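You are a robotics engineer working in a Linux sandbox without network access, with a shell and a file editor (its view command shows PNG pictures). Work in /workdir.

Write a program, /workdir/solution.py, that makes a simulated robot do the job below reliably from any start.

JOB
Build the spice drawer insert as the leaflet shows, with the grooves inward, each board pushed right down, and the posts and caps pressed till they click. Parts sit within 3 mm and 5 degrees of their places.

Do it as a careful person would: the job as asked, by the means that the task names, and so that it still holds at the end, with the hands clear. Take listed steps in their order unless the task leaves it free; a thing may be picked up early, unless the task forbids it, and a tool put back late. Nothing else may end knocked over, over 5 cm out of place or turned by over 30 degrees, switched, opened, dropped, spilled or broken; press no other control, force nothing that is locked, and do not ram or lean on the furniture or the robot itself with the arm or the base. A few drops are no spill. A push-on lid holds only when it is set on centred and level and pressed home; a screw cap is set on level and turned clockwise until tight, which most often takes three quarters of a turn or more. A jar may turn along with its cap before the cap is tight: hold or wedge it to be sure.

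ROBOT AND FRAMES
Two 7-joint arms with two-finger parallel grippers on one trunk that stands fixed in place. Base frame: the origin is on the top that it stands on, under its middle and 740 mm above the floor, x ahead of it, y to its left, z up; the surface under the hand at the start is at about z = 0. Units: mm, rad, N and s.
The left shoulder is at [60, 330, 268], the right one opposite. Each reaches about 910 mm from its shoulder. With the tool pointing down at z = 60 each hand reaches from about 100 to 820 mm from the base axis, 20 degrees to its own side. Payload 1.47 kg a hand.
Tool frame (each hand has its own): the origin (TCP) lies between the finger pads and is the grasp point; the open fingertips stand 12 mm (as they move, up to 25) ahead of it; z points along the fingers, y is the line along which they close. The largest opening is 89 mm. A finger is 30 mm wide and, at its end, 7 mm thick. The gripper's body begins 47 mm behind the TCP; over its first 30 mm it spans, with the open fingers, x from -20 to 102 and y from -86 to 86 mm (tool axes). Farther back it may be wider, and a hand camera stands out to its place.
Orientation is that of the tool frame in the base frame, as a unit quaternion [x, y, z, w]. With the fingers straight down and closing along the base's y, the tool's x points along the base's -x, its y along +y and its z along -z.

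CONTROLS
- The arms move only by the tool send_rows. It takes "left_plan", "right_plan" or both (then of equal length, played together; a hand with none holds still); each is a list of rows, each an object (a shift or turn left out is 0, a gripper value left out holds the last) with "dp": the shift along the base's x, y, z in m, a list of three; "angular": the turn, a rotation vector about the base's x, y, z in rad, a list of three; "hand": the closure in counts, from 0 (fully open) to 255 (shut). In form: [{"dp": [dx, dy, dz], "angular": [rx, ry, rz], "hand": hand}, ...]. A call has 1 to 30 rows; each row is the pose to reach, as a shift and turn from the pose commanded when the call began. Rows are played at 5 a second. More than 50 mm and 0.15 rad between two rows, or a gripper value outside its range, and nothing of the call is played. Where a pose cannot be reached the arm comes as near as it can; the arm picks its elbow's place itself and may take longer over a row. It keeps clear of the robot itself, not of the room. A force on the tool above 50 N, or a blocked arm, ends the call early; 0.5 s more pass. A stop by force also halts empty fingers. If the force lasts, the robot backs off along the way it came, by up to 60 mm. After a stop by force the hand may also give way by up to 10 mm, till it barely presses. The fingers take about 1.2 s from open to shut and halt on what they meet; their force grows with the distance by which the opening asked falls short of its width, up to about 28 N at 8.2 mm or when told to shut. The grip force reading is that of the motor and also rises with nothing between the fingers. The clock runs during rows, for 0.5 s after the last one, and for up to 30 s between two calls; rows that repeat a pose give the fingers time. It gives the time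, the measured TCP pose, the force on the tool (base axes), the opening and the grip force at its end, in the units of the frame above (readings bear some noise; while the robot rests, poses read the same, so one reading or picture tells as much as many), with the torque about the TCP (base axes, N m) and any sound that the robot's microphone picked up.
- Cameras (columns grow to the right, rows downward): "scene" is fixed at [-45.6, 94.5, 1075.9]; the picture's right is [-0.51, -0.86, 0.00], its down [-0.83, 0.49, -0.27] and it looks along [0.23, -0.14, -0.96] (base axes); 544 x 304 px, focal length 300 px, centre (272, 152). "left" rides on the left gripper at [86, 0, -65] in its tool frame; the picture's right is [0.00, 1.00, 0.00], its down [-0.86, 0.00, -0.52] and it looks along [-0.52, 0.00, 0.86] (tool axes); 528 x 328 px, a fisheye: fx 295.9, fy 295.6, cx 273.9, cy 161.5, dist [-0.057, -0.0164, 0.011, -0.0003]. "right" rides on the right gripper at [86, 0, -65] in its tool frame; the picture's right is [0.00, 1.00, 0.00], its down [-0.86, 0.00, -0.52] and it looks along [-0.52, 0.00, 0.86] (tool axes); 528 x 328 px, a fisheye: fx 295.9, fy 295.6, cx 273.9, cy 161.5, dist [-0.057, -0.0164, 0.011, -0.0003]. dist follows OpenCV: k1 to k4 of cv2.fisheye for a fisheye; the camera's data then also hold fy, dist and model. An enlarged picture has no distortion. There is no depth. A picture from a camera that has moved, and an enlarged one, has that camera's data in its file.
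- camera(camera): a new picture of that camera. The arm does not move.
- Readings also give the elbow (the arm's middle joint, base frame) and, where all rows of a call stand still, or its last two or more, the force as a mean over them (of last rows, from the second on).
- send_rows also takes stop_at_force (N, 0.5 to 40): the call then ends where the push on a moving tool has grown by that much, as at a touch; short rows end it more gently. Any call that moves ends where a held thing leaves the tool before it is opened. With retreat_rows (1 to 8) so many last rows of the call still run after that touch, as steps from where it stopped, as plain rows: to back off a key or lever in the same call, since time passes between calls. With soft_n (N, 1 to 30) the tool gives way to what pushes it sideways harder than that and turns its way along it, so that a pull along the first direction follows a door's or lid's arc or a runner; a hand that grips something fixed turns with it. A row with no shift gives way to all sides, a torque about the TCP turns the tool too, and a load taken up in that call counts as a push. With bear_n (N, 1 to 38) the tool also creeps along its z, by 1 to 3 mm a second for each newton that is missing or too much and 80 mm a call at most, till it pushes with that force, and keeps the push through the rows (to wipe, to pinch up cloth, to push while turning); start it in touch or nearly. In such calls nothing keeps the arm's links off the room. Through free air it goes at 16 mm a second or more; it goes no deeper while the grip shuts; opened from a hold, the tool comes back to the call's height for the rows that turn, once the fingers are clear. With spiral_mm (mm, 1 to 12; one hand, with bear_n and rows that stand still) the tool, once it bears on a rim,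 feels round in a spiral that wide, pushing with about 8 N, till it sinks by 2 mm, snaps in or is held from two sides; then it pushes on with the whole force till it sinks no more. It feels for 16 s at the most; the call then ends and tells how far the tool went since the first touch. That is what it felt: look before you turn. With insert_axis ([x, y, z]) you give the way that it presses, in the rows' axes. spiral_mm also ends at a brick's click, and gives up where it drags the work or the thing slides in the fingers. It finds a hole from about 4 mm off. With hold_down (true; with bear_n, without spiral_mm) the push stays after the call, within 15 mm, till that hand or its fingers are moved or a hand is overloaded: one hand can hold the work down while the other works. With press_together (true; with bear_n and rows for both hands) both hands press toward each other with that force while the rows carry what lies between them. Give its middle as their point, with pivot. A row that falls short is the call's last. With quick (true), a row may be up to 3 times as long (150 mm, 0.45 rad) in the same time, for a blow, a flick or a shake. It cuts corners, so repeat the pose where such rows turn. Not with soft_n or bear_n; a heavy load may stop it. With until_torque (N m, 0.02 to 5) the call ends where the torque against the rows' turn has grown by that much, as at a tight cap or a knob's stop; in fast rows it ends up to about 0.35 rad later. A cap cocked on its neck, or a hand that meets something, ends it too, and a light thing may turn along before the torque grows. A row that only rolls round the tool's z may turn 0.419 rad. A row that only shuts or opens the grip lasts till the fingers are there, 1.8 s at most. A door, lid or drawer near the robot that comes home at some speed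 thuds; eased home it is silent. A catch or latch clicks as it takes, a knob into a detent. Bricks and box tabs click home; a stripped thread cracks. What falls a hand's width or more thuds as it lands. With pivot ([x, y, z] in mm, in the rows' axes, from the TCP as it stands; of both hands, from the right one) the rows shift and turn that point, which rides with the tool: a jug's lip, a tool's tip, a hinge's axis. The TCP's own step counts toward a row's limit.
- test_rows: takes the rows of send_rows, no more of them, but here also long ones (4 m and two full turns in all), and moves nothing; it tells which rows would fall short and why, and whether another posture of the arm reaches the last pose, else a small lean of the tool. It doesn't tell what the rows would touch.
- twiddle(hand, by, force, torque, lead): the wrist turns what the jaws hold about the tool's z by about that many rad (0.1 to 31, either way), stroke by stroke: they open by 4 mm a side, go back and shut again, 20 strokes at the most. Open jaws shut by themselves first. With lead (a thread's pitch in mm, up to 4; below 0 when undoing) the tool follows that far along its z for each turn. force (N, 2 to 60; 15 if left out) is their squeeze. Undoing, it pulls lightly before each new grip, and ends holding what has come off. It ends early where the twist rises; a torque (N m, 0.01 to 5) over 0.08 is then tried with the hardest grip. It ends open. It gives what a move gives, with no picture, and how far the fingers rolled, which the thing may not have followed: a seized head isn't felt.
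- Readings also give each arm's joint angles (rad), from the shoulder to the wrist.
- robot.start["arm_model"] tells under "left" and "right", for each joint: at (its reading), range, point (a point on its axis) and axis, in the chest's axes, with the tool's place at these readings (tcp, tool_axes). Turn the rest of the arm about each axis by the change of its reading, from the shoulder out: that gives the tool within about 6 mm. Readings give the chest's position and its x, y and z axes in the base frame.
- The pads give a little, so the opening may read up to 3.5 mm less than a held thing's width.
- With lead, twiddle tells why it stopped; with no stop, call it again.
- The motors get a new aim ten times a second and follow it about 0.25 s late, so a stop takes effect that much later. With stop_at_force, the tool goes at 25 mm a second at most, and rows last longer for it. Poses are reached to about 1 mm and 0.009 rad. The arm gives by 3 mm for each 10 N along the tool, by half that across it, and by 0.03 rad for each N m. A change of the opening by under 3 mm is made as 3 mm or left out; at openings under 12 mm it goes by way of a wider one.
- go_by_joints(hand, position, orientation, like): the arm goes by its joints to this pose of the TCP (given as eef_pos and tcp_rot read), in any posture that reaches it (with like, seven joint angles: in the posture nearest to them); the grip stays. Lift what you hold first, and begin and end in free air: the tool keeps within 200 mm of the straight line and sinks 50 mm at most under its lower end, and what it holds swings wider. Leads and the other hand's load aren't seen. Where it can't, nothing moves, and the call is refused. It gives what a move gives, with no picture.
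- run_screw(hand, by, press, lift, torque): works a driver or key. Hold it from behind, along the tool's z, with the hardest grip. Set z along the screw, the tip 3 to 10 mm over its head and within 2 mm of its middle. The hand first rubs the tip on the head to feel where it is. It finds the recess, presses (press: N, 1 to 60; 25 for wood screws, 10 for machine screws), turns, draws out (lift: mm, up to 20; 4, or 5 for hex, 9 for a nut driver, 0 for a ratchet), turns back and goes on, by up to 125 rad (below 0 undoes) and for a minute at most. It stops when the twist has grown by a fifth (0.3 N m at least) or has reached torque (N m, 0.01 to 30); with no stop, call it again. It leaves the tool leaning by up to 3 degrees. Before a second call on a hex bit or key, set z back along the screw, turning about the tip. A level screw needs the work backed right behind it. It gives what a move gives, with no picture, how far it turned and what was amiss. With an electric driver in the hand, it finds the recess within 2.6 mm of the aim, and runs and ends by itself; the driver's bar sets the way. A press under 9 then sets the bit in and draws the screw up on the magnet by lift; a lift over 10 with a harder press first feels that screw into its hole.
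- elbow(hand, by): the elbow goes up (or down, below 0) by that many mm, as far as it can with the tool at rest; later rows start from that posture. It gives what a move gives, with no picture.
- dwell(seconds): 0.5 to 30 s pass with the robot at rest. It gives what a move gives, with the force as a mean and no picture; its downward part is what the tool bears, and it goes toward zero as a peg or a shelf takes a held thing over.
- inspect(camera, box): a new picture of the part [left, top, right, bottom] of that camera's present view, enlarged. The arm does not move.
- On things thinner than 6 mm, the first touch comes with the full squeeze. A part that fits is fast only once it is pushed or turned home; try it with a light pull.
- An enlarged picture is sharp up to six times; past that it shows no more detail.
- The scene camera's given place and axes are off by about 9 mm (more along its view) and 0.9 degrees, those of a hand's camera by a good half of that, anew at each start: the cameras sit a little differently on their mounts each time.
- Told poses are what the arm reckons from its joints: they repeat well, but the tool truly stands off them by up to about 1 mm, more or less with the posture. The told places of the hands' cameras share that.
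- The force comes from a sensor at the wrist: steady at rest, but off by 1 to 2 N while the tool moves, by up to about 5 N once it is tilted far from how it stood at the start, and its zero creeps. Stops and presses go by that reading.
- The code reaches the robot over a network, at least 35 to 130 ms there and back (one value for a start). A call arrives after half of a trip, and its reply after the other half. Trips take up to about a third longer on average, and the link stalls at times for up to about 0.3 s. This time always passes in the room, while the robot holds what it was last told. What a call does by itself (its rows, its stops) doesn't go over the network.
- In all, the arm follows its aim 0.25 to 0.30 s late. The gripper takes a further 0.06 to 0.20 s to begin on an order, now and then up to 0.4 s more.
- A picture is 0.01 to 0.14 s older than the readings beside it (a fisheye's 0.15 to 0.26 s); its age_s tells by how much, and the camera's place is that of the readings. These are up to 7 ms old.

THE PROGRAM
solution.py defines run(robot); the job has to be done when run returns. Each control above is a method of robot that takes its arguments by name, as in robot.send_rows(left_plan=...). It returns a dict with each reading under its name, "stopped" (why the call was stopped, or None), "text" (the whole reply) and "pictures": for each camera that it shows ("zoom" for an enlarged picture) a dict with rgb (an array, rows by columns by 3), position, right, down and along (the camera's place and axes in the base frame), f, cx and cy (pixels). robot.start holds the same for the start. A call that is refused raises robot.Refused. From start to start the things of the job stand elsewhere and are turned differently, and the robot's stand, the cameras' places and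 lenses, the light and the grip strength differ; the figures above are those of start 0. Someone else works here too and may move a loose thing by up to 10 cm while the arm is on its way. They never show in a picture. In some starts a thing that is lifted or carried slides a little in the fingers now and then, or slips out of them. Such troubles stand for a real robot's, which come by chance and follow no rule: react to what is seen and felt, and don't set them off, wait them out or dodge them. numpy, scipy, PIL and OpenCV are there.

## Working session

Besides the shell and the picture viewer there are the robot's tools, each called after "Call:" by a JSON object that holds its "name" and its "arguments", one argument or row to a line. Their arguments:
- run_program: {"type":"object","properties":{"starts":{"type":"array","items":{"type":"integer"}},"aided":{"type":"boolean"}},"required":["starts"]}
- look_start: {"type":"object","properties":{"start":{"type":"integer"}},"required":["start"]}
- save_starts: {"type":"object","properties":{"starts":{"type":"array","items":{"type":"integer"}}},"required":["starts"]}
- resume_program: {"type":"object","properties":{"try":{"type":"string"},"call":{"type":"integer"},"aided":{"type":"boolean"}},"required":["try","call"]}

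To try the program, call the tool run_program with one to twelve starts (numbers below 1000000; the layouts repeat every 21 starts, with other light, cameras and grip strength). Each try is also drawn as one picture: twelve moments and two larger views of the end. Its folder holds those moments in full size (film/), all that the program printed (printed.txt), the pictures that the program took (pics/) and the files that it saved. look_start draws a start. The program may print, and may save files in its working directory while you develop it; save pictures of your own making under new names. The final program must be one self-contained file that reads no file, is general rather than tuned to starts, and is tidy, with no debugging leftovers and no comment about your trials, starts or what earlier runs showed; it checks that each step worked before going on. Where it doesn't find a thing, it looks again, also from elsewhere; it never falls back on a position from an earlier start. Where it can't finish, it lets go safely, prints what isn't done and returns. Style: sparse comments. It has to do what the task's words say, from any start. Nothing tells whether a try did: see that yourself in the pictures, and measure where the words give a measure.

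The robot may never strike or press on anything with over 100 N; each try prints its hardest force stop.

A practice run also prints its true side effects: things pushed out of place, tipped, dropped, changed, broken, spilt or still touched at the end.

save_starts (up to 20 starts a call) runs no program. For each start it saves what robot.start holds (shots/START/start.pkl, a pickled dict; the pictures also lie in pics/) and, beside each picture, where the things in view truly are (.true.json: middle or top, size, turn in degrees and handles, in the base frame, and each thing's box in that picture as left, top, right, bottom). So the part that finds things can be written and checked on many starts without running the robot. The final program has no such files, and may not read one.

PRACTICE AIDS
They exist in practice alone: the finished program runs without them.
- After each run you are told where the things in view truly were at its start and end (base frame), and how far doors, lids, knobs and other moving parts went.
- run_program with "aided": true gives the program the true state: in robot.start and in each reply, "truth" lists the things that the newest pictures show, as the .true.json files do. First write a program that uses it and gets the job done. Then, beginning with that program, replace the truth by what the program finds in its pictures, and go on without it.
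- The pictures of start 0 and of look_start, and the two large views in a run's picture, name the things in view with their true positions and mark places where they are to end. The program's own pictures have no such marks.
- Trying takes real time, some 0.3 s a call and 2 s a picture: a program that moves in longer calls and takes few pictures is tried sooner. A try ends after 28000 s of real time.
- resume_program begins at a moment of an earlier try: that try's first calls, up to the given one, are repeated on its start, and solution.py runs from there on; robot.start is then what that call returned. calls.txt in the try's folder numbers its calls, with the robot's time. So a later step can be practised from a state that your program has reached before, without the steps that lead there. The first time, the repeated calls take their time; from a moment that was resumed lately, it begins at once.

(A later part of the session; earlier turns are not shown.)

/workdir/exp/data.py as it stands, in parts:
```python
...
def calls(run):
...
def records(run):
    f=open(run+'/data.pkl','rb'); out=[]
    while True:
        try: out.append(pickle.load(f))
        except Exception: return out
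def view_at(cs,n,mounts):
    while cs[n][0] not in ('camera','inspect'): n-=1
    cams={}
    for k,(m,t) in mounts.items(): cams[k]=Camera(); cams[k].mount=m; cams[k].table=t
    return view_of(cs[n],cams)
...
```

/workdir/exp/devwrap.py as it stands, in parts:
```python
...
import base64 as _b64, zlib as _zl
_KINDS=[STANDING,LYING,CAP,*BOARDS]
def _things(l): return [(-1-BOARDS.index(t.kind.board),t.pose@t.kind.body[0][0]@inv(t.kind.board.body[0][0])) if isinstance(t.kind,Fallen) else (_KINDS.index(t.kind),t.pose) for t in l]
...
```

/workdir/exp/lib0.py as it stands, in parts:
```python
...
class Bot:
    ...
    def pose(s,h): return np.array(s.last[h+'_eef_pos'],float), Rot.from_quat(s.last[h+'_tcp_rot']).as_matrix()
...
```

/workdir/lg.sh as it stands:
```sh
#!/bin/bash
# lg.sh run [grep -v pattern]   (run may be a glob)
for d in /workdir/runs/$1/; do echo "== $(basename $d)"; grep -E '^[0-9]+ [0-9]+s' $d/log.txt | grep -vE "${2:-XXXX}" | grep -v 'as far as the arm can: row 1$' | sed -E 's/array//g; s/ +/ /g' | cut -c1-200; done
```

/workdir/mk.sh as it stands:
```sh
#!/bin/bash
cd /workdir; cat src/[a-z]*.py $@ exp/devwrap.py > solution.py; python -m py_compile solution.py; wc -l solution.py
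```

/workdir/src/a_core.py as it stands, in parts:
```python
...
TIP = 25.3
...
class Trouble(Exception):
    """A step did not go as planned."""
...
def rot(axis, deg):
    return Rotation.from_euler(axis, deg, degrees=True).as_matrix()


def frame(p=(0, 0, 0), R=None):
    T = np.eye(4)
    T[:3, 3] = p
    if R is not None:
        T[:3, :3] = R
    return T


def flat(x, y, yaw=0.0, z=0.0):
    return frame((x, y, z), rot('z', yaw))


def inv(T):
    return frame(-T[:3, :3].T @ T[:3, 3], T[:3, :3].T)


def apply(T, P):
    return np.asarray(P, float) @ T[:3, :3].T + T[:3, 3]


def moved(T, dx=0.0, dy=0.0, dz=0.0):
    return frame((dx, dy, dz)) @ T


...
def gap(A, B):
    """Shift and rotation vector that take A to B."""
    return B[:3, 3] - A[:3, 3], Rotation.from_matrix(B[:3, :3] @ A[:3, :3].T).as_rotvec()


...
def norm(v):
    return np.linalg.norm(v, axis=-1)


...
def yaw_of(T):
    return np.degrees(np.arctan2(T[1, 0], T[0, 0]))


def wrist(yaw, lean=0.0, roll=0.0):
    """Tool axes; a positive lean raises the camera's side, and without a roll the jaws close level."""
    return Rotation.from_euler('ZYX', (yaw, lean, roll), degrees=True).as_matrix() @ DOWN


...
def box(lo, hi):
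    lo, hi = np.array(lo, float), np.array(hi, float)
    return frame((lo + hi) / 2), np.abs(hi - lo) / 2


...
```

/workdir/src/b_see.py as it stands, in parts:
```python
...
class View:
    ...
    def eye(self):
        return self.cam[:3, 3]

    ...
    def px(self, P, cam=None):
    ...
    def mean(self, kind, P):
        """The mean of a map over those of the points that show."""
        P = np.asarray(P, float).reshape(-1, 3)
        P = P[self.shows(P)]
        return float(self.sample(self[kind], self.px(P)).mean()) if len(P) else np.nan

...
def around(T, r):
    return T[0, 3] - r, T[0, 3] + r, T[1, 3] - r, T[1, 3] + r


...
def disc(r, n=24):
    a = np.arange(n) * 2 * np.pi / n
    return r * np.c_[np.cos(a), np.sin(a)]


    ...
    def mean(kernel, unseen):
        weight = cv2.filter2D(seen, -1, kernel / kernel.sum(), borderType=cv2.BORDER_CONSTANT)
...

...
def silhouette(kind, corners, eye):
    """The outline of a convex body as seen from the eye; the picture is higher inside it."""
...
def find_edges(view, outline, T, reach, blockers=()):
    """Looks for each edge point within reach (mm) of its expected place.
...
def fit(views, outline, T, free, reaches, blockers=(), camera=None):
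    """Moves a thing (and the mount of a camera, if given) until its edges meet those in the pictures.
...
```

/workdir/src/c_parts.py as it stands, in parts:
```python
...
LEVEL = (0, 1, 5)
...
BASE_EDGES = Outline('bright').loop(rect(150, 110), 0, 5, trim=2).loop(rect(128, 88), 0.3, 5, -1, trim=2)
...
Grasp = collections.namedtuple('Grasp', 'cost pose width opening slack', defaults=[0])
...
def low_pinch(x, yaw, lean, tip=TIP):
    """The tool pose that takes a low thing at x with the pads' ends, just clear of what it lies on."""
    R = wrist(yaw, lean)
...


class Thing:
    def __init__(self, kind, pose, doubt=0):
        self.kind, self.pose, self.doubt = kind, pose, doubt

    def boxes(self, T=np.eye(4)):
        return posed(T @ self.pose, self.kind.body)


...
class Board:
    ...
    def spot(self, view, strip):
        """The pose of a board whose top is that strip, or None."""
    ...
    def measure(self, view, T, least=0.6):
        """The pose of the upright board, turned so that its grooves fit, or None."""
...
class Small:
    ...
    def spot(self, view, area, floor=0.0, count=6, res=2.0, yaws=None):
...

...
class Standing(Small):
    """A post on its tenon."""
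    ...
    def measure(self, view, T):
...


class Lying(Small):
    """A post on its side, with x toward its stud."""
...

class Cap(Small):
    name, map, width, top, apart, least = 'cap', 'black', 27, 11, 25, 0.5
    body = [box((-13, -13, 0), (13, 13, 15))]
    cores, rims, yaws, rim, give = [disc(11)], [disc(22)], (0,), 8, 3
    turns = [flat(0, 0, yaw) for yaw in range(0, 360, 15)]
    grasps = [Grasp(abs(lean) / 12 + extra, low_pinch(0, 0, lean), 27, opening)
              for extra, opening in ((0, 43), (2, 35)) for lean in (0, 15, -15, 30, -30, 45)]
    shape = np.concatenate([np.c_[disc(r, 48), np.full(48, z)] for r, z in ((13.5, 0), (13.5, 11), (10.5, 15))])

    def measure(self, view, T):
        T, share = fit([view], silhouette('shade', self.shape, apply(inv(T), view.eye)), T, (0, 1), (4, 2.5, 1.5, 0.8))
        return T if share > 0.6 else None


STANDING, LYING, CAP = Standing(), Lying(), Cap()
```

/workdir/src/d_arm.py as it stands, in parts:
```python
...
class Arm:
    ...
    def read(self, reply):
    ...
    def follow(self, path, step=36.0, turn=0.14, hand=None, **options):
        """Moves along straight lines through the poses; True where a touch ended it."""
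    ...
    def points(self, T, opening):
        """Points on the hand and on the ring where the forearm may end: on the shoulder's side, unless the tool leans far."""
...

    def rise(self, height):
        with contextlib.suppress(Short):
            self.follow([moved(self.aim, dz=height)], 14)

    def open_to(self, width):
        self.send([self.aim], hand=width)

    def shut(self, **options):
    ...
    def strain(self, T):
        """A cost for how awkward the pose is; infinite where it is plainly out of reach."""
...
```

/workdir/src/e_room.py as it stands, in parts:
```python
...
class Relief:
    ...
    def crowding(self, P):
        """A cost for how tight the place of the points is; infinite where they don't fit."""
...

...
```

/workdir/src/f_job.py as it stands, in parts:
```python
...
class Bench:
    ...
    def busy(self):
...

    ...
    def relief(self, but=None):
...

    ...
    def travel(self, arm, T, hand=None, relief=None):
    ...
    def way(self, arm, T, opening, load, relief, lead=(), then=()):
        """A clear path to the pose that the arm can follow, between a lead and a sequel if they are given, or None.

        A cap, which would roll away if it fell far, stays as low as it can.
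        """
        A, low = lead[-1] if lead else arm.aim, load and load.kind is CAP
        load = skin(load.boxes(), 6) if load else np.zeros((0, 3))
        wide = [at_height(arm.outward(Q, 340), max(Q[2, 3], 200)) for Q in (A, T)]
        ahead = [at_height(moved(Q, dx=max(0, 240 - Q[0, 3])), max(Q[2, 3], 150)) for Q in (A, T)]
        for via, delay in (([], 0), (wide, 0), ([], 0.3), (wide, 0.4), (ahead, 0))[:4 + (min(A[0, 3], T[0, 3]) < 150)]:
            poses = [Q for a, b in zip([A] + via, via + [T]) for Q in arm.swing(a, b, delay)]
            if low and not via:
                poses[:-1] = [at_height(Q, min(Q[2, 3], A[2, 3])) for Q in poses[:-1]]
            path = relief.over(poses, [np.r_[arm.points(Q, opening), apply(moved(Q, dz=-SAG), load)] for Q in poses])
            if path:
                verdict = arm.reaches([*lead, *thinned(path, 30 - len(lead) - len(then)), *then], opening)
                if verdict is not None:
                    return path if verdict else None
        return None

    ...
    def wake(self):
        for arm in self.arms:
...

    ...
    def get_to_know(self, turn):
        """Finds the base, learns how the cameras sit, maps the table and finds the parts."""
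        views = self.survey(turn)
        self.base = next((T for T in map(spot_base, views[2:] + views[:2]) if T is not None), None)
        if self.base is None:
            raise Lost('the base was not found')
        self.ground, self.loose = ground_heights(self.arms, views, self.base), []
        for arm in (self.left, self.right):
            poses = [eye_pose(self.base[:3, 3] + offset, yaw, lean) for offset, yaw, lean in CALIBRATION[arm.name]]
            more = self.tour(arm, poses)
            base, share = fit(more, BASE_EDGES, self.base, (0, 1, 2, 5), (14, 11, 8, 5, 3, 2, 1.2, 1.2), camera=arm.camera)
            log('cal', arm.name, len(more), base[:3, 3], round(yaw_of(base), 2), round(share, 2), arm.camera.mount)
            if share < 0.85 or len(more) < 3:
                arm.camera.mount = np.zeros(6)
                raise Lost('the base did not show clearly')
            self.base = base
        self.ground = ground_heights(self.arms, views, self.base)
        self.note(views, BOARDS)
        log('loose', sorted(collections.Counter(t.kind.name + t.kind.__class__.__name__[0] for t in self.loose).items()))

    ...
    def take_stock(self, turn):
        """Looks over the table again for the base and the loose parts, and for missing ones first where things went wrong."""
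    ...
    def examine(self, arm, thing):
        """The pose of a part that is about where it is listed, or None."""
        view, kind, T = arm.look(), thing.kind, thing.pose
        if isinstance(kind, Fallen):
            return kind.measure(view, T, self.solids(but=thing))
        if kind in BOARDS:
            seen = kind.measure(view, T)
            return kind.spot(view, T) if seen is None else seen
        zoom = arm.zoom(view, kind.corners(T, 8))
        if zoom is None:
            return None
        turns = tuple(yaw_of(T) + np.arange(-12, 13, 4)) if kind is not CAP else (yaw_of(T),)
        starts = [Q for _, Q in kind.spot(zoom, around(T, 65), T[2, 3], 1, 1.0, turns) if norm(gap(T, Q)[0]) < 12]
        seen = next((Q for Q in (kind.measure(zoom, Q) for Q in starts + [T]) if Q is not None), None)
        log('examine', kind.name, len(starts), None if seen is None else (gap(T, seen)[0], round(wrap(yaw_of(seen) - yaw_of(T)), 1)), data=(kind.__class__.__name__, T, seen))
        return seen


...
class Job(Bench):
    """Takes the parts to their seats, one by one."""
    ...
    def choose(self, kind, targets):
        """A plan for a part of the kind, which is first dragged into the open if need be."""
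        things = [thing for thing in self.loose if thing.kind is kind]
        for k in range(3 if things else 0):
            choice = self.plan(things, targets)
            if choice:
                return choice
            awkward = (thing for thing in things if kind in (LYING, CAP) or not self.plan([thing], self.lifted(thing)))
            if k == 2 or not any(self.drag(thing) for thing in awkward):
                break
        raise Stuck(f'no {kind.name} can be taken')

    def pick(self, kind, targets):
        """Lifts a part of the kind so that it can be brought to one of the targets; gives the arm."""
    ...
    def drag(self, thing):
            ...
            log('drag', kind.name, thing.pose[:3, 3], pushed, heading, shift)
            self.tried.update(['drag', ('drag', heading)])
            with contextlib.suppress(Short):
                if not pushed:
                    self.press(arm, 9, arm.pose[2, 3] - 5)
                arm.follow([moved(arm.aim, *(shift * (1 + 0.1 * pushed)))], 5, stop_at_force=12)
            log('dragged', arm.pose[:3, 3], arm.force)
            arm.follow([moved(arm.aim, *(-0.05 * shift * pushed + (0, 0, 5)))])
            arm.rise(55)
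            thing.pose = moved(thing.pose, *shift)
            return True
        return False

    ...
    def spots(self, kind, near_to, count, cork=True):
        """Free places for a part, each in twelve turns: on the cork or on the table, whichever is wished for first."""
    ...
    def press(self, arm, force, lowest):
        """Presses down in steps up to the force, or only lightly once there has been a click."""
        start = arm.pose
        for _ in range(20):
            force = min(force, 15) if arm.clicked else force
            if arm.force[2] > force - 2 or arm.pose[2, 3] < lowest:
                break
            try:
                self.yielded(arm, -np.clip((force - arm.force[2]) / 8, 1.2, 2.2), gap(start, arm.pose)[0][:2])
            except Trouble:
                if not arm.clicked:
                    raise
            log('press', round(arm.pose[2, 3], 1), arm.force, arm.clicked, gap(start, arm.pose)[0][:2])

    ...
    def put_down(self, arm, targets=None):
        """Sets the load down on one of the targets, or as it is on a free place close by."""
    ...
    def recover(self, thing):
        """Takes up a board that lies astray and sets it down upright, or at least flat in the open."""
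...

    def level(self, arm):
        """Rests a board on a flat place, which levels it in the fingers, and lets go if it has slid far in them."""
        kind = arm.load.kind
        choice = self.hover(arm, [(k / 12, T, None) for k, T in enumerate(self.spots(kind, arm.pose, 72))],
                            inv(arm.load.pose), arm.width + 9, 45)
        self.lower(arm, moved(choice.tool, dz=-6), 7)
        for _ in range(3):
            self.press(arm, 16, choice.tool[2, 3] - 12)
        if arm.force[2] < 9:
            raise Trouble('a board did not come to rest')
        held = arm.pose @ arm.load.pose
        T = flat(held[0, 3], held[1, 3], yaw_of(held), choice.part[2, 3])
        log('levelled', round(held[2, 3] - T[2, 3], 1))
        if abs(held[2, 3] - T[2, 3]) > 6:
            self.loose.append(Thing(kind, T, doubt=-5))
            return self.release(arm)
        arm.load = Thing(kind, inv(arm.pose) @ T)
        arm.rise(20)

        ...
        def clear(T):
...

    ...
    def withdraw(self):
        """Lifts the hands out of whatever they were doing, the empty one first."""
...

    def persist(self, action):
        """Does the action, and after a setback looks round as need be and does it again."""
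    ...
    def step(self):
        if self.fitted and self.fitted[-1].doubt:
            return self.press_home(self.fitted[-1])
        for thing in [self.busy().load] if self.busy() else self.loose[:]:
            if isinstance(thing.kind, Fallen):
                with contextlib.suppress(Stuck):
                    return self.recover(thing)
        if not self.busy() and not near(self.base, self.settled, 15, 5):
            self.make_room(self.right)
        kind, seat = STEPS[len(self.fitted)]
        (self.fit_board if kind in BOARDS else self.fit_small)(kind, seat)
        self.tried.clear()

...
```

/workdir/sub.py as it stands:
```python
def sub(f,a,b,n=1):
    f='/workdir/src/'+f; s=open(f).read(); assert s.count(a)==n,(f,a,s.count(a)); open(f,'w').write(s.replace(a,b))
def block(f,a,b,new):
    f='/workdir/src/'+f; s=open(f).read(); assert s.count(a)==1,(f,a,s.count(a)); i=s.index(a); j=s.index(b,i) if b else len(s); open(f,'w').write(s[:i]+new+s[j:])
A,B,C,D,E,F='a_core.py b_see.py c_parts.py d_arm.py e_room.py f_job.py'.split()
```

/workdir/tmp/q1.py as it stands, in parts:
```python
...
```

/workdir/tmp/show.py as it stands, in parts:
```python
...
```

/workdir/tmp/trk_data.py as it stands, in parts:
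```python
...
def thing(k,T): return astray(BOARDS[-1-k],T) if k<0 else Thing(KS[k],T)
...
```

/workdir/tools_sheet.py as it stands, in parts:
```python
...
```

View /workdir/tmp/s.png

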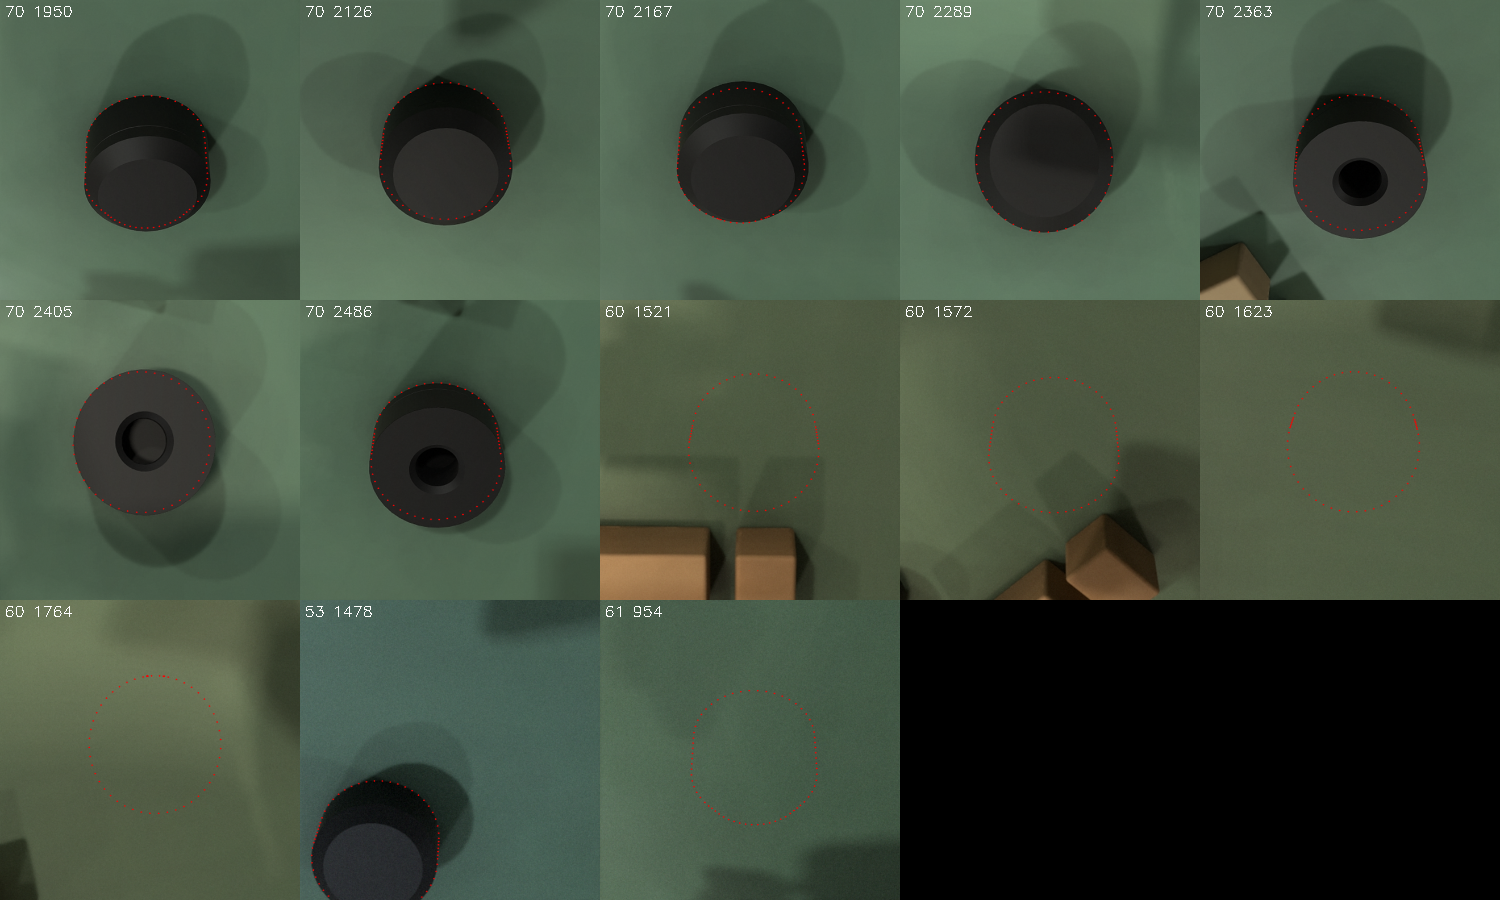

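```bash
cd /workdir && cat > tmp/c3.py <<'E'
exec(open('/workdir/exp/data.py').read())
from scipy.optimize import least_squares
items=[]
for run in ('062_start52','062_start61','062_start79','062_start55','062_start56','049_start46','049_start45','062_start54'):
    cs=calls('runs/'+run)
    for r in records('runs/'+run):
        if r[1]=='examine' and r[2][0]=='Cap' and r[2][2] is not None:
            v=view_at(cs,r[0],r[3]); items.append((v,r[2][2]))
pickle.dump(items,open('tmp/caps.pkl','wb'))
print(len(items))
def shape(p): return np.concatenate([np.c_[disc(r,96),np.full(96,z)] for r,z in ((p[0],0),(p[0],p[1]),(p[2],p[3]))])
def resid(p):
    out=[]
    for v,T in items:
        o=silhouette('shade',shape(p),apply(inv(T),v.eye))
        Q,sh=fit([v],o,T,(0,1),(1.5,0.8))
        tried,ok,at,n,scale=find_edges(v,o,Q,1.0)
        m=((v.px(apply(Q,o.P[tried[ok]]))-at[ok])*n[ok]).sum(1)/scale[ok]
        out.append((np.mean(np.minimum(m**2,0.25)),np.median(m),sh))
    return np.round(np.mean(out,0),3)
for p in ((13.5,11,10.5,15),(13.5,12,10.5,16),(13.5,13,10.5,16),(13.75,12,10.5,16),(13.75,13,10.5,16),(14,12,10.5,16),(14,13,11,16),(13.75,12,11,16),(13.6,12,10.5,16),(13.75,11,10.5,16),(13.75,12,10.5,17)):
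    print(p,resid(p))
E
timeout 550 python tmp/c3.py
```

```text
33
(13.5, 11, 10.5, 15) [0.06 0.18 0.88]
(13.5, 12, 10.5, 16) [0.02 0.01 0.93]
(13.5, 13, 10.5, 16) [ 0.05 -0.15  0.9 ]
(13.75, 12, 10.5, 16) [ 0.07 -0.2   0.89]
(13.75, 13, 10.5, 16) [ 0.13 -0.31  0.56]
(14, 12, 10.5, 16) [ 0.14 -0.35  0.51]
(14, 13, 11, 16) [ 0.11 -0.21  0.44]
(13.75, 12, 11, 16) [ 0.06 -0.19  0.86]
(13.6, 12, 10.5, 16) [ 0.03 -0.07  0.93]
(13.75, 11, 10.5, 16) [ 0.03 -0.02  0.91]
(13.75, 12, 10.5, 17) [ 0.06 -0.19  0.85]
```

```bash
cd /workdir && python tmp/q1.py 062_start60 1503 1512 | cut -c1-220; python tmp/q1.py 062_start60 1555 1562 | cut -c1-220;  python tmp/q1.py 062_start60 1605 1612 | cut -c1-220; python tmp/q1.py 062_start60 1746 1753 | cut -c1-220; ./lg.sh 062_start60 | awk '$1>1468 && $1<1800' | grep -E 'drag|plan|examine|grip'; python tmp/show.py 062_start60 1485 1490 1520
```

```text
1503 camera right   {} [89.9, -607.3, 306.8] [-160.   24.    0.] F [-0.5, -0.5, -0.5] T [0.07, -0.1, 0.05] w 88.8  []
1506 send_rows right 17 254 {} [242.6, -433.0, 86.6] [ 90. -20.   0.] F [-0.5, -0.6, -0.3] T [0.11, -0.09, 0.0] w 0.0  []
1507 send_rows right 1 255 {} [242.7, -433.3, 86.8] [ 90. -20.   0.] F [-0.4, -0.5, -0.6] T [0.12, -0.07, 0.01] w 0.0  []
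1508 send_rows right 11  {'stop_at_force': 4} [242.5, -433.1, 43.1] [ 90. -20.   0.] F [-0.9, -0.4, 0.4] T [0.1, -0.09, -0.01] w 0.0 stopped in row 11 (right hand): the force on the tool changed by as mu []
1509 send_rows right 1  {} [243.5, -433.3, 42.9] [ 90. -20.  -0.] F [-0.3, 0.6, 2.5] T [0.09, -0.12, 0.0] w 0.0  []
1510 send_rows right 1  {} [243.6, -433.4, 42.9] [ 90. -20.   0.] F [-2.2, 1.5, 6.3] T [0.11, -0.07, -0.01] w 0.0  []
1511 send_rows right 1  {} [243.3, -434.1, 42.7] [ 90. -20.  -0.] F [0.8, 3.9, 11.2] T [0.12, -0.13, 0.01] w 0.0  []
1512 send_rows right 17  {'stop_at_force': 12} [242.6, -448.6, 42.8] [ 90. -20.   0.] F [-0.8, -0.5, 0.1] T [0.12, -0.1, 0.01] w 0.0 stopped in row 5 (right hand): the force on the tool changed by as muc []
1555 camera right   {} [90.1, -607.0, 306.3] [-160.   24.   -0.] F [-0.5, -0.2, -0.7] T [0.05, -0.12, 0.03] w 88.8  []
1558 send_rows right 21 254 {} [246.7, -466.3, 87.2] [60. 20. -0.] F [0.0, -0.6, -0.7] T [0.06, 0.04, 0.03] w 0.0  []
1559 send_rows right 1 255 {} [246.9, -466.4, 87.3] [60. 20. -0.] F [0.2, -0.5, -0.5] T [0.06, 0.08, 0.02] w 0.0  []
1560 send_rows right 12  {'stop_at_force': 4} [246.8, -465.8, 43.0] [60. 20. -0.] F [0.0, -0.5, 0.3] T [0.1, 0.03, 0.04] w 0.0 stopped in row 12 (right hand): the force on the tool changed by as mu []
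1561 send_rows right 1  {} [246.9, -465.9, 43.0] [60. 20. -0.] F [-1.0, -0.4, 3.5] T [0.09, 0.09, 0.05] w 0.0  []
1562 send_rows right 1  {} [247.0, -465.9, 42.9] [60. 20.  0.] F [-2.7, 0.0, 7.2] T [0.12, 0.14, 0.06] w 0.0  []
1605 camera right   {} [99.6, -623.3, 306.5] [-140.   24.    0.] F [-0.4, -0.3, -0.8] T [0.08, -0.11, 0.04] w 88.8  []
1608 send_rows right 12 254 {} [243.3, -470.0, 83.5] [180.   0.  -0.] F [-0.1, -0.6, -0.5] T [0.11, -0.01, 0.04] w 0.0  []
1609 send_rows right 1 255 {} [243.4, -469.8, 83.5] [-180.    0.    0.] F [-0.3, -0.8, -0.8] T [0.13, -0.04, 0.04] w 0.0  []
1610 send_rows right 11  {'stop_at_force': 4} [244.2, -470.6, 39.3] [-180.    0.    0.] F [-0.3, -0.3, 0.1] T [0.12, -0.06, 0.03] w 0.0 stopped in row 11 (right hand): the force on the tool changed by as mu []
1611 send_rows right 1  {} [244.2, -470.7, 39.3] [180.   0.  -0.] F [-0.9, 0.3, 2.5] T [0.11, 0.03, 0.03] w 0.0  []
1612 send_rows right 1  {} [244.7, -470.7, 39.4] [180.   0.   0.] F [-2.1, -1.3, 4.6] T [0.07, 0.02, 0.04] w 0.0  []
1746 camera right   {} [94.1, -615.2, 306.1] [-150.   24.   -0.] F [-0.3, -0.2, -0.7] T [0.06, -0.1, 0.04] w 88.8  []
1749 send_rows right 19 254 {} [248.2, -470.3, 86.5] [ 90. -20.   0.] F [-0.3, -0.3, -0.8] T [0.09, -0.06, 0.03] w 0.0  []
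1750 send_rows right 1 255 {} [248.2, -470.5, 86.7] [ 90. -20.  -0.] F [-0.3, -0.2, -0.6] T [0.08, -0.07, 0.02] w 0.0  []
1751 send_rows right 11  {'stop_at_force': 4} [247.9, -471.1, 43.2] [ 90. -20.   0.] F [-0.7, -0.2, 0.7] T [0.07, -0.08, 0.01] w 0.0 stopped in row 11 (right hand): the force on the tool changed by as mu []
1752 send_rows right 1  {} [247.9, -471.2, 43.1] [ 90. -20.   0.] F [-1.0, 0.8, 2.8] T [0.07, -0.06, 0.02] w 0.0  []
1753 send_rows right 1  {} [247.9, -471.2, 43.1] [ 90. -20.   0.] F [-1.4, 1.8, 6.2] T [0.08, -0.02, 0.02] w 0.0  []
1508 1820s drag cap [ 243.11 -442.8 0. ] False 270 [ -0. -85. 0.]
1512 1824s dragged [ 243. -449.61 42.47] [-0.8 -0.5 0.1]
1516 1826s plan right cap 0 [1.2 4.3 0. ] [ 243. -528.] [180. 15. -0.] [-132. 15. -0.]
1521 1831s examine cap 0 None
1560 1890s drag cap [ 243.02 -458.82 0. ] False 270 [ -0. -85. 0.]
1563 1893s dragged [ 248.87 -483.79 42.56] [-0.6 -0.3 3.8]
1567 1895s plan right cap 0 [3. 3. 0.5] [ 243. -544.] [135. -0. -0.] [-132. -0. -0.]
1572 1900s examine cap 0 None
1610 1957s drag cap [ 243.88 -475.17 0. ] False 300 [ 42.5 -73.61 0. ]
1614 1961s dragged [ 246.65 -475.06 38.94] [-0.3 -0.3 -0.3]
1618 1963s plan right cap 0 [5.5 0.9 0. ] [ 286. -547.] [90. 30. -0.] [-132. 30. -0.]
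1623 1968s examine cap 0 None
1751 2127s drag cap [ 248.25 -480.32 0. ] False 300 [ 42.5 -73.61 0. ]
1755 2130s dragged [ 254.58 -482.73 42.67] [-0.2 -0.4 -0.4]
1759 2133s plan right cap 0 [3.8 3.2 0. ] [ 292. -548.] [75. 45. 0.] [-147. 45. -0.]
1764 2137s examine cap 0 None
```

View /workdir/tmp/s.png

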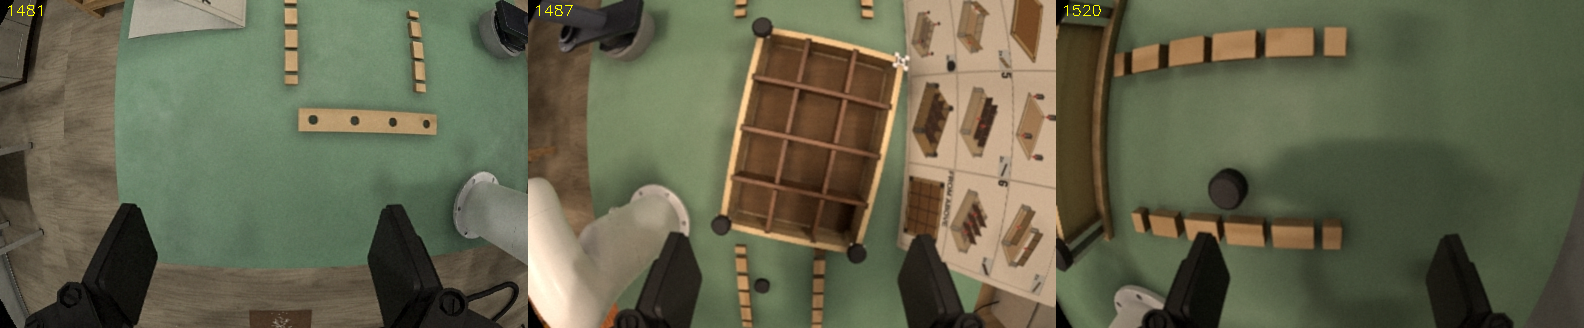

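```bash
cd /workdir && cat > tmp/ed59.py <<'E'
from sub import *
sub(F,"fit(more, BASE_EDGES, self.base, (0, 1, 2, 5), (14,","fit(more, BASE_EDGES, self.base, LEVEL, (14,")
block(C,"class Cap(Small):","STANDING, LYING, CAP =",'''class Cap(Small):
    """A cap the right way up."""
    name, map, width, top, apart, least = 'cap', 'black', 27, 12, 25, 0.5
    body = [box((-13, -13, 0), (13, 13, 16))]
    cores, rims, yaws, rim, give = [disc(11)], [disc(22)], (0,), 8, 2
    turns = [flat(0, 0, yaw) for yaw in range(0, 360, 15)]
    grasps = [Grasp(abs(lean) / 12 + extra + abs(x) / 3, low_pinch(x, 0, lean), 27, opening) for extra, opening in ((0, 43), (2, 35))
              for x, lean in ((0, 0), (0, 15), (0, -15), (0, 30), (0, -30), (0, 45), (10, 0), (-10, 0))]
    shape = np.concatenate([np.c_[disc(r, 48), np.full(48, z)] for r, z in ((13.5, 0), (13.5, 12), (10.5, 16))])

    def rate(self, view, T, free=(0, 1)):
        """How well the view shows the cap's outline near that pose, and where."""
        for reaches in ((4, 2.5), (1.5, 0.8)):
            T, share = fit([view], silhouette('shade', self.shape, apply(inv(T), view.eye)), T, free, reaches)
        return share, T

    @staticmethod
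    def identify(view, T):
        """The cap that the view shows about there, whichever way up it is, or None."""
        found = [(*kind.rate(view, T), kind) for kind in (CAP, UPTURNED)]
        if max(f[0] for f in found) < 0.8:
            found += [(*ON_EDGE.rate(view, T @ flat(0, 0, yaw), LEVEL), ON_EDGE) for yaw in range(0, 360, 20)]
        share, T, kind = max(found, key=lambda f: f[0])
        if kind is not ON_EDGE:
            hole, face = (view.mean('bright', apply(T, [(x, y, 16) for r in radii for x, y in disc(r)])) for radii in ((3, 4, 5), (7, 8, 9)))
            log('hole', round(hole / face, 2))
            share, T, kind = found[int(hole < 0.75 * face)]
        log('identify', type(kind).__name__, [round(f[0], 2) for f in found[:2]], round(max([f[0] for f in found[2:]], default=0), 2))
        return Thing(kind, T) if share > 0.55 else None


class Upturned(Cap):
    """A cap with its hole up. A quarter turn, which is as much as a hand can make at the table, sets it on its edge."""
    shape = Cap.shape * (1, 1, -1) + (0, 0, 16)
    grasps = [Grasp(0, tip_pinch(8, 0, 60, -8.5, 0), 27, 41), Grasp(2, tip_pinch(8, 180, -30, -1, -2), 27, 41)]
    tipped = frame((0, 0, 13.5), rot('y', -90)) @ frame((0, 0, -8))


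class OnEdge(Cap):
    """A cap on its edge, with x toward its top. Tipped well past its balance, it settles the right way up."""
    body = [box((-8, -13, 0), (8, 13, 27))]
    shape = (Cap.shape - (0, 0, 8)) @ rot('y', 90).T + (0, 0, 13.5)
    turns = [np.eye(4)]
    grasps = [Grasp(cost, tip_pinch(13.5, yaw, lean, 0, 4), 27, 41)
              for cost, yaw, lean in ((0, 0, 32), (1, 0, 45), (0, 180, -25), (1, 180, -12), (2, 180, 0))]
    tipped = frame((0, 0, 13.7), rot('y', -60)) @ frame((0, 0, -13.5))


''')
sub(C,"STANDING, LYING, CAP = Standing(), Lying(), Cap()","STANDING, LYING, CAP, UPTURNED, ON_EDGE = Standing(), Lying(), Cap(), Upturned(), OnEdge()\nRIGHTED = {UPTURNED: ON_EDGE, ON_EDGE: CAP}")
sub(C,'''class Thing:
''','''def tip_pinch(z, yaw, lean, x, depth):
    """The tool pose that has a point at the height z between the pads, at x across them and a depth behind their ends."""
    return frame((0, 0, z), wrist(yaw, lean)) @ frame((-x, 0, depth - TIP))


class Thing:
''')
sub(F,"load and load.kind is CAP","load and isinstance(load.kind, Cap)")
block(F,"        turns = tuple(yaw_of(T) + np.arange(-12, 13, 4)) if kind","        log('examine'",'''        if isinstance(kind, Cap):
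            starts = [Q for _, Q in CAP.spot(zoom, around(T, 65), T[2, 3], 1, 1.0, (yaw_of(T),))]
            seen = next(filter(None, (Cap.identify(zoom, Q) for Q in starts + [T])), None)
            log('examine', kind.name, len(starts), seen and gap(T, seen.pose)[0], data=(kind.__class__.__name__, T, seen and seen.pose))
            if seen and seen.kind is not kind:
                thing.kind, thing.pose = seen.kind, seen.pose
                raise Trouble('a cap lies another way up')
            return seen and seen.pose
        turns = tuple(yaw_of(T) + np.arange(-12, 13, 4))
        starts = [Q for _, Q in kind.spot(zoom, around(T, 65), T[2, 3], 1, 1.0, turns) if norm(gap(T, Q)[0]) < 12]
        seen = next((Q for Q in (kind.measure(zoom, Q) for Q in starts + [T]) if Q is not None), None)
''')
sub(F,'''    def level(self, arm):''','''    def turn_cap(self, kind):
        """Lifts a cap that isn't the right way up and sets it down a quarter turn nearer to that."""
        cap = self.busy().pose if self.busy() else next(thing.pose for thing in self.loose if thing.kind is kind)
        targets = [(k / 24, T @ kind.tipped, Thing(RIGHTED[kind], T)) for k, T in enumerate(self.spots(RIGHTED[kind], cap, 120, False))]
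        self.put_down(self.pick(kind, targets), targets)

    def level(self, arm):''')
sub(F,'''                with contextlib.suppress(Stuck):
                    return self.recover(thing)
''','''                with contextlib.suppress(Stuck):
                    return self.recover(thing)
            if thing.kind in RIGHTED:
                return self.turn_cap(thing.kind)
''')
sub(F,"if kind in (LYING, CAP) or not","if kind in (LYING, CAP, UPTURNED) or not")
sub(F,'''            with contextlib.suppress(Short):
                if not pushed:
                    self.press(arm, 9, arm.pose[2, 3] - 5)
                arm.follow([moved(arm.aim, *(shift * (1 + 0.1 * pushed)))], 5, stop_at_force=12)
            log('dragged', arm.pose[:3, 3], arm.force)
''','''            start = arm.pose
            with contextlib.suppress(Short):
                if not pushed:
                    self.press(arm, 8, arm.pose[2, 3] - 5)
                arm.follow([moved(arm.aim, *(shift * (1 + 0.1 * pushed)))], 5, stop_at_force=12 if pushed else 22)
            log('dragged', arm.pose[:3, 3], arm.force)
            thing.pose = moved(thing.pose, *(shift * min(1, norm(gap(start, arm.pose)[0]) / norm(shift))))
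''')
sub(F,'''            arm.rise(55)
            thing.pose = moved(thing.pose, *shift)
''','''            arm.rise(55)
''')
E
cp -r src tmp/src_062; python tmp/ed59.py && sed -i 's/^_KINDS=\[STANDING,LYING,CAP,\*BOARDS\]/_KINDS=[STANDING,LYING,CAP,*BOARDS,UPTURNED,ON_EDGE]/' exp/devwrap.py && ./mk.sh && cat > tmp/c4.py <<'E'
exec(open('/workdir/exp/data.py').read())
out=[]
def log(*a,**k): out.append(a[1:])
for run in sorted(glob.glob('runs/062*')+glob.glob('runs/049*')):
    cs=None
    for r in records(run):
        if r[1]=='examine' and r[2][0]=='Cap':
            cs=cs or calls(run)
            v=view_at(cs,r[0],r[3]); T=r[2][1]; out.clear(); t=time.time()
            starts = [Q for _, Q in CAP.spot(v, around(T, 65), T[2, 3], 1, 1.0, (yaw_of(T),))]
            seen = next(filter(None, (Cap.identify(v, Q) for Q in starts + [T])), None)
            h=[o[0] for o in out if len(o)==1]; s=[o[1] for o in out if len(o)==3]
            if not seen or seen.kind is not CAP or h[0]<0.88 or s[0][0]<0.8: print(run[5:],r[0],len(starts),seen and type(seen.kind).__name__,out,round(time.time()-t,1))
E
timeout 570 python tmp/c4.py | sed 's/np.float64//g'
```

```text
2305 solution.py
049_start44 1394 0 None [('OnEdge', [(0.38), (0.31)], (0.44))] 0.3
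049_start44 1610 0 None [('OnEdge', [(0.11), (0.16)], (0.27))] 0.3
049_start44 1800 0 None [('OnEdge', [(0.23), (0.27)], (0.44))] 0.3
049_start44 2258 0 None [('OnEdge', [(0.33), (0.39)], (0.44))] 0.3
049_start44 2710 0 None [(0.99,), ('Cap', [0.0, 0.0], 0.0)] 0.2
049_start44 3302 0 None [(0.99,), ('Cap', [0.0, 0.0], 0.0)] 0.2
049_start47 1201 1 Cap [(0.95,), ('Cap', [(0.71), (0.53)], (0.29))] 0.3
049_start48 1497 1 Cap [(1.0,), ('Cap', [(0.76), (0.5)], (0.3))] 0.3
049_start49 1587 1 Cap [(1.0,), ('Cap', [(0.79), (0.48)], (0.27))] 0.3
049_start50 1244 1 Cap [(0.99,), ('Cap', [(0.73), (0.57)], (0.29))] 0.3
049_start51 1021 1 Cap [(0.99,), ('Cap', [(0.79), (0.49)], (0.41))] 0.3
049_start57 926 1 Cap [(1.0,), ('Cap', [(0.77), (0.34)], (0.46))] 0.3
049_start58 961 1 Cap [(0.91,), ('Cap', [(0.69), (0.51)], (0.3))] 0.3
062_start52 864 1 Cap [(1.0,), ('Cap', [(0.79), (0.57)], (0.3))] 0.3
062_start54 893 1 Cap [(1.01,), ('Cap', [(0.76), (0.31)], (0.34))] 0.3
062_start55 1061 1 Cap [(1.0,), ('Cap', [(0.77), (0.57)], (0.3))] 0.3
062_start59 1195 1 Cap [(0.95,), ('Cap', [(0.71), (0.54)], (0.31))] 0.3
062_start60 1331 1 Cap [(1.0,), ('Cap', [(0.73), (0.57)], (0.29))] 0.3
062_start60 1521 0 None [('OnEdge', [0.0, (0.11)], (0.19))] 0.3
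062_start60 1572 0 None [('OnEdge', [0.0, 0.0], (0.11))] 0.2
062_start60 1623 0 None [(1.0,), ('Cap', [0.0, 0.0], 0.0)] 0.2
062_start60 1764 0 None [(1.0,), ('Cap', [0.0, 0.0], 0.0)] 0.2
062_start61 954 0 None [(1.0,), ('Cap', [0.0, 0.0], 0.0)] 0.2
062_start70 1950 1 Cap [(1.0,), ('Cap', [(0.61), (0.94)], 0)] 0.1
062_start70 2057 1 Cap [(1.0,), ('Cap', [(0.67), (0.98)], 0)] 0.0
062_start70 2092 1 Cap [(1.01,), ('Cap', [(0.72), (0.98)], 0)] 0.0
062_start70 2126 1 Cap [(1.01,), ('Cap', [(0.62), (0.97)], 0)] 0.0
062_start70 2167 1 Cap [(1.0,), ('Cap', [(0.57), (0.92)], 0)] 0.1
062_start70 2208 1 Cap [(1.02,), ('Cap', [(0.64), (0.98)], 0)] 0.1
062_start70 2248 1 Cap [(1.0,), ('Cap', [(0.59), (0.92)], 0)] 0.1
062_start70 2363 1 Upturned [(0.27,), ('Upturned', [(0.39), (0.89)], 0)] 0.0
062_start70 2405 1 Upturned [(0.5,), ('Upturned', [(0.46), (0.81)], 0)] 0.0
062_start70 2446 1 Upturned [(0.52,), ('Upturned', [(0.5), (0.72)], (0.67))] 0.3
062_start70 2486 1 Upturned [(0.46,), ('Upturned', [(0.5), (0.92)], 0)] 0.0
062_start70 2527 1 Upturned [(0.5,), ('Upturned', [(0.46), (0.79)], (0.4))] 0.3
062_start78 1064 1 Cap [(0.99,), ('Cap', [(0.77), (0.39)], (0.47))] 0.3
062_start79 951 1 Cap [(1.0,), ('Cap', [(0.77), (0.57)], (0.36))] 0.3
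```

```bash
cd /workdir && cat > tmp/ed60.py <<'E'
from sub import *
block(C,"    def rate(self, view, T, free=(0, 1)):","class Upturned(Cap):",'''    def rate(self, view, T, free=(0, 1)):
        """How well the view shows the cap's outline near that pose, and where."""
        for reaches in ((4, 2.5), (1.5, 1.2)):
            T, share = fit([view], silhouette('shade', self.shape, apply(inv(T), view.eye)), T, free, reaches)
        return share, T

    @staticmethod
    def identify(view, T):
        """The cap that the view shows about there, whichever way up it is, or None."""
        share, Q = CAP.rate(view, T)
        hole, face = (view.mean('bright', apply(Q, [(x, y, 16) for r in radii for x, y in disc(r)])) for radii in ((3, 4, 5), (7, 8, 9)))
        found = [(*UPTURNED.rate(view, Q), UPTURNED) if hole < 0.75 * face else (share, Q, CAP)]
        if found[0][0] < 0.8:
            found += [(*ON_EDGE.rate(view, T @ flat(0, 0, yaw), LEVEL), ON_EDGE) for yaw in range(0, 360, 20)]
        share, T, kind = max(found, key=lambda f: f[0] - 0.1 * (f[2] is ON_EDGE))
        log('identify', type(kind).__name__, round(hole / face, 2), round(found[0][0], 2), round(max([f[0] for f in found[1:]], default=0), 2), round(yaw_of(T)))
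        return Thing(kind, T) if share > 0.6 else None


''')
E
python tmp/ed60.py; cat > exp/x_caps.py <<'E'


# ---- harness: let caps fall in all attitudes, then set them upright on the cork
_choose=Job.choose
SPARE=[]
def _choose2(job,kind,targets):
    spare=[t for t in job.loose if t.kind is CAP and any(norm(t.pose[:2,3]-p)<12 for p in SPARE)]
    for t in spare: t.kind=_IDLE
    try: return _choose(job,kind,targets)
    finally:
        for t in spare: t.kind=CAP
_IDLE=Cap()
def _one(job):
    for thing in [job.busy().load] if job.busy() else job.loose[:]:
        if thing.kind in RIGHTED: return job.turn_cap(thing.kind)
    targets=[(k/24,T,Thing(CAP,T)) for k,T in enumerate(job.spots(CAP,job.base,72))]
    job.put_down(job.pick(CAP,targets),targets)
    SPARE.append(job.loose[-1].pose[:2,3]); log('DONE'); return True
def _build(job):
    job.wake(); job.persist(job.get_to_know); job.ready=True
    rng=np.random.default_rng(int(abs(job.left.pose[0,3]*1000+job.base[1,3]*10))+CAPSEED)
    caps=[t for t in job.loose if t.kind is CAP]
    for k,cap in enumerate(caps[:3]):
        SPARE[:]=[t.pose[:2,3] for t in job.loose if t.kind is CAP and norm(t.pose[:2,3]-cap.pose[:2,3])>12]
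        try:
            arm=job.persist(lambda _: job.pick(CAP,[(0,flat(300,-560,y,80),None) for y in range(0,360,30)]))
            for _ in range(30):
                lean=rng.uniform(*LEANS); T=frame((rng.uniform(200,450),rng.uniform(-640,-540),rng.uniform(*HEIGHTS)),wrist(rng.uniform(0,360),lean))
                if arm.strain(T)<4 and job.relief().crowding(arm.points(T,50))<1 and job.travel(arm,T): break
            arm.load=None; arm.open_to(55); log('DROPPED',T[:3,3],round(lean)); job.trail=[T[:2,3]]
            job.withdraw(); job.take_stock(0)
            for _ in range(6):
                if job.persist(lambda _: _one(job)): break
        except Trouble as why: log('FAILED',why); job.withdraw()
Job.build=_build
CAPSEED=0; LEANS=(50,95); HEIGHTS=(60,110)
E
./mk.sh exp/x_caps.py && timeout 250 python -u exp/smoke.py runs/024_start9 82 10 | tail -5; cat exp/smoke.py | head -60
```

```text
2339 solution.py
drag cap [ 288. -654.    0.] False 30 [21.65 12.5   0.  ]
drag long divider [ 314.75 -188.46   13.34] True 0 [-17.03  62.73   0.  ]
drag True True
ok 17 741 calls 10 s
# runs the job from a checkpoint on a stub robot, to catch plain errors
exec(open('/workdir/exp/data.py').read())
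import base64,zlib
run,n=sys.argv[1],sys.argv[2]
cs=calls(run); s=pickle.loads(zlib.decompress(base64.b64decode(open(f'{run}/ck_{n}.txt').read())))
KS=[STANDING,LYING,CAP,*BOARDS]
last=[c for c in cs if c[0]=='camera'][-1]
def log(*a,data=None):
    if a[0] in('TROUBLE','slide','SETBACK','drag'): print(*a)
class Fake:
    Refused=KeyError
    def __init__(s): s.start=cs[0][2]; s.r=dict(cs[int(n)][2]); s.r['text']='heard: snap'; s.r['stopped']=None; s.calls=0
    def put(s,h,T): s.r[h+'_eef_pos']=T[:3,3]; s.r[h+'_tcp_rot']=Rotation.from_matrix(T[:3,:3]).as_quat(); s.r[h+'_joint angles']=[0]*7; s.r[h+'_elbow']=[0,0,500]; s.calls+=1; return dict(s.r)
    def send_rows(s,**k):
        h='left' if 'left_plan' in k else 'right'; rows=k[h+'_plan']; assert len(rows)<=30
        P=np.array([[0]*6]+[r['dp']+r['angular'] for r in rows]); assert norm(np.diff(P[:,:3],axis=0)).max()<0.05,P
        if 'hand' in rows[-1]: s.r[h+'_grip_width']=max(88.7-0.3495*rows[-1]['hand'],HOLD[0])
        a=job.arms[h=='right']
        return s.put(h,nudged(a.aim,np.r_[1000*P[-1,:3],P[-1,3:]]))
    def test_rows(s,**k): assert len(list(k.values())[0])<=30; s.calls+=1; return dict(text='every row is in reach')
    def go_by_joints(s,hand,position,orientation,like): return s.put(hand,frame(position,Rotation.from_quat(orientation).as_matrix()))
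    def dwell(s,**k): return dict(s.r)
    def elbow(s,**k): return dict(s.r)
WIDTH=[22]; HOLD=[0]
_g=Job.grasp
def g(job,arm,thing,grasp,**k):
    HOLD[0]=grasp.width
    try: return _g(job,arm,thing,grasp,**k)
    finally: HOLD[0]=0
Job.grasp=g
def look(arm):
    v=view_of(last,{last[1]['camera']:arm.camera}); v.told=arm.pose@LENS; v.tool=arm.pose; return v
Arm.look=look
Arm.zoom=lambda arm,view,*a,**k: view
def examine(self,arm,thing): WIDTH[0]=thing.kind.board.height if getattr(thing.kind,'flat',0) else thing.kind.width; return thing.pose
Bench.examine=examine; Bench.track=lambda *a,**k: True
_fit=fit
def fit(views,outline,T,*a,**k): return T,1.0
Entry.abut=lambda s: 0.0
robot=Fake(); robot.r['left_ft_force']=robot.r['right_ft_force']=[0,0,20]; job=Job(robot)
job.base,job.ground=s['base'],s['ground']
job.loose=[Thing(KS[k],T) for k,T in s['loose']]; job.fitted=[Thing(KS[k],T) for k,T in s['fitted']]
for a,d in zip(job.arms,s['arms']): a.camera.__dict__.update(d.pop('camera')); a.__dict__.update(d); a.offset=np.zeros(6)
_ho=Job.hand_over
def ho(job,g): WIDTH[0]=g.load.kind.width; print('hand over'); return _ho(job,g)
Job.hand_over=ho
if len(sys.argv)>3:
    t=next(t for t in job.loose if t.kind is LONG_DIVIDER); job.loose.remove(t); roll=float(sys.argv[3])
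    m=t.kind.body[0][0]; job.loose.append(astray(t.kind,job.base@frame((0,0,25*abs(np.cos(np.radians(roll)))+2.5),rot('x',roll))@inv(m)))
    print('drag',job.drag(next(t for t in job.loose if t.kind is CAP)), job.drag(job.loose[-1]))
Job.overlook=lambda *a: []; job.ready=True; Job.find_base=lambda *a: None; Job.take_stock=lambda *a: sys.exit("stock")
t=time.time(); job.build(); print('ok',len(job.fitted),robot.calls,'calls',round(time.time()-t),'s')
```

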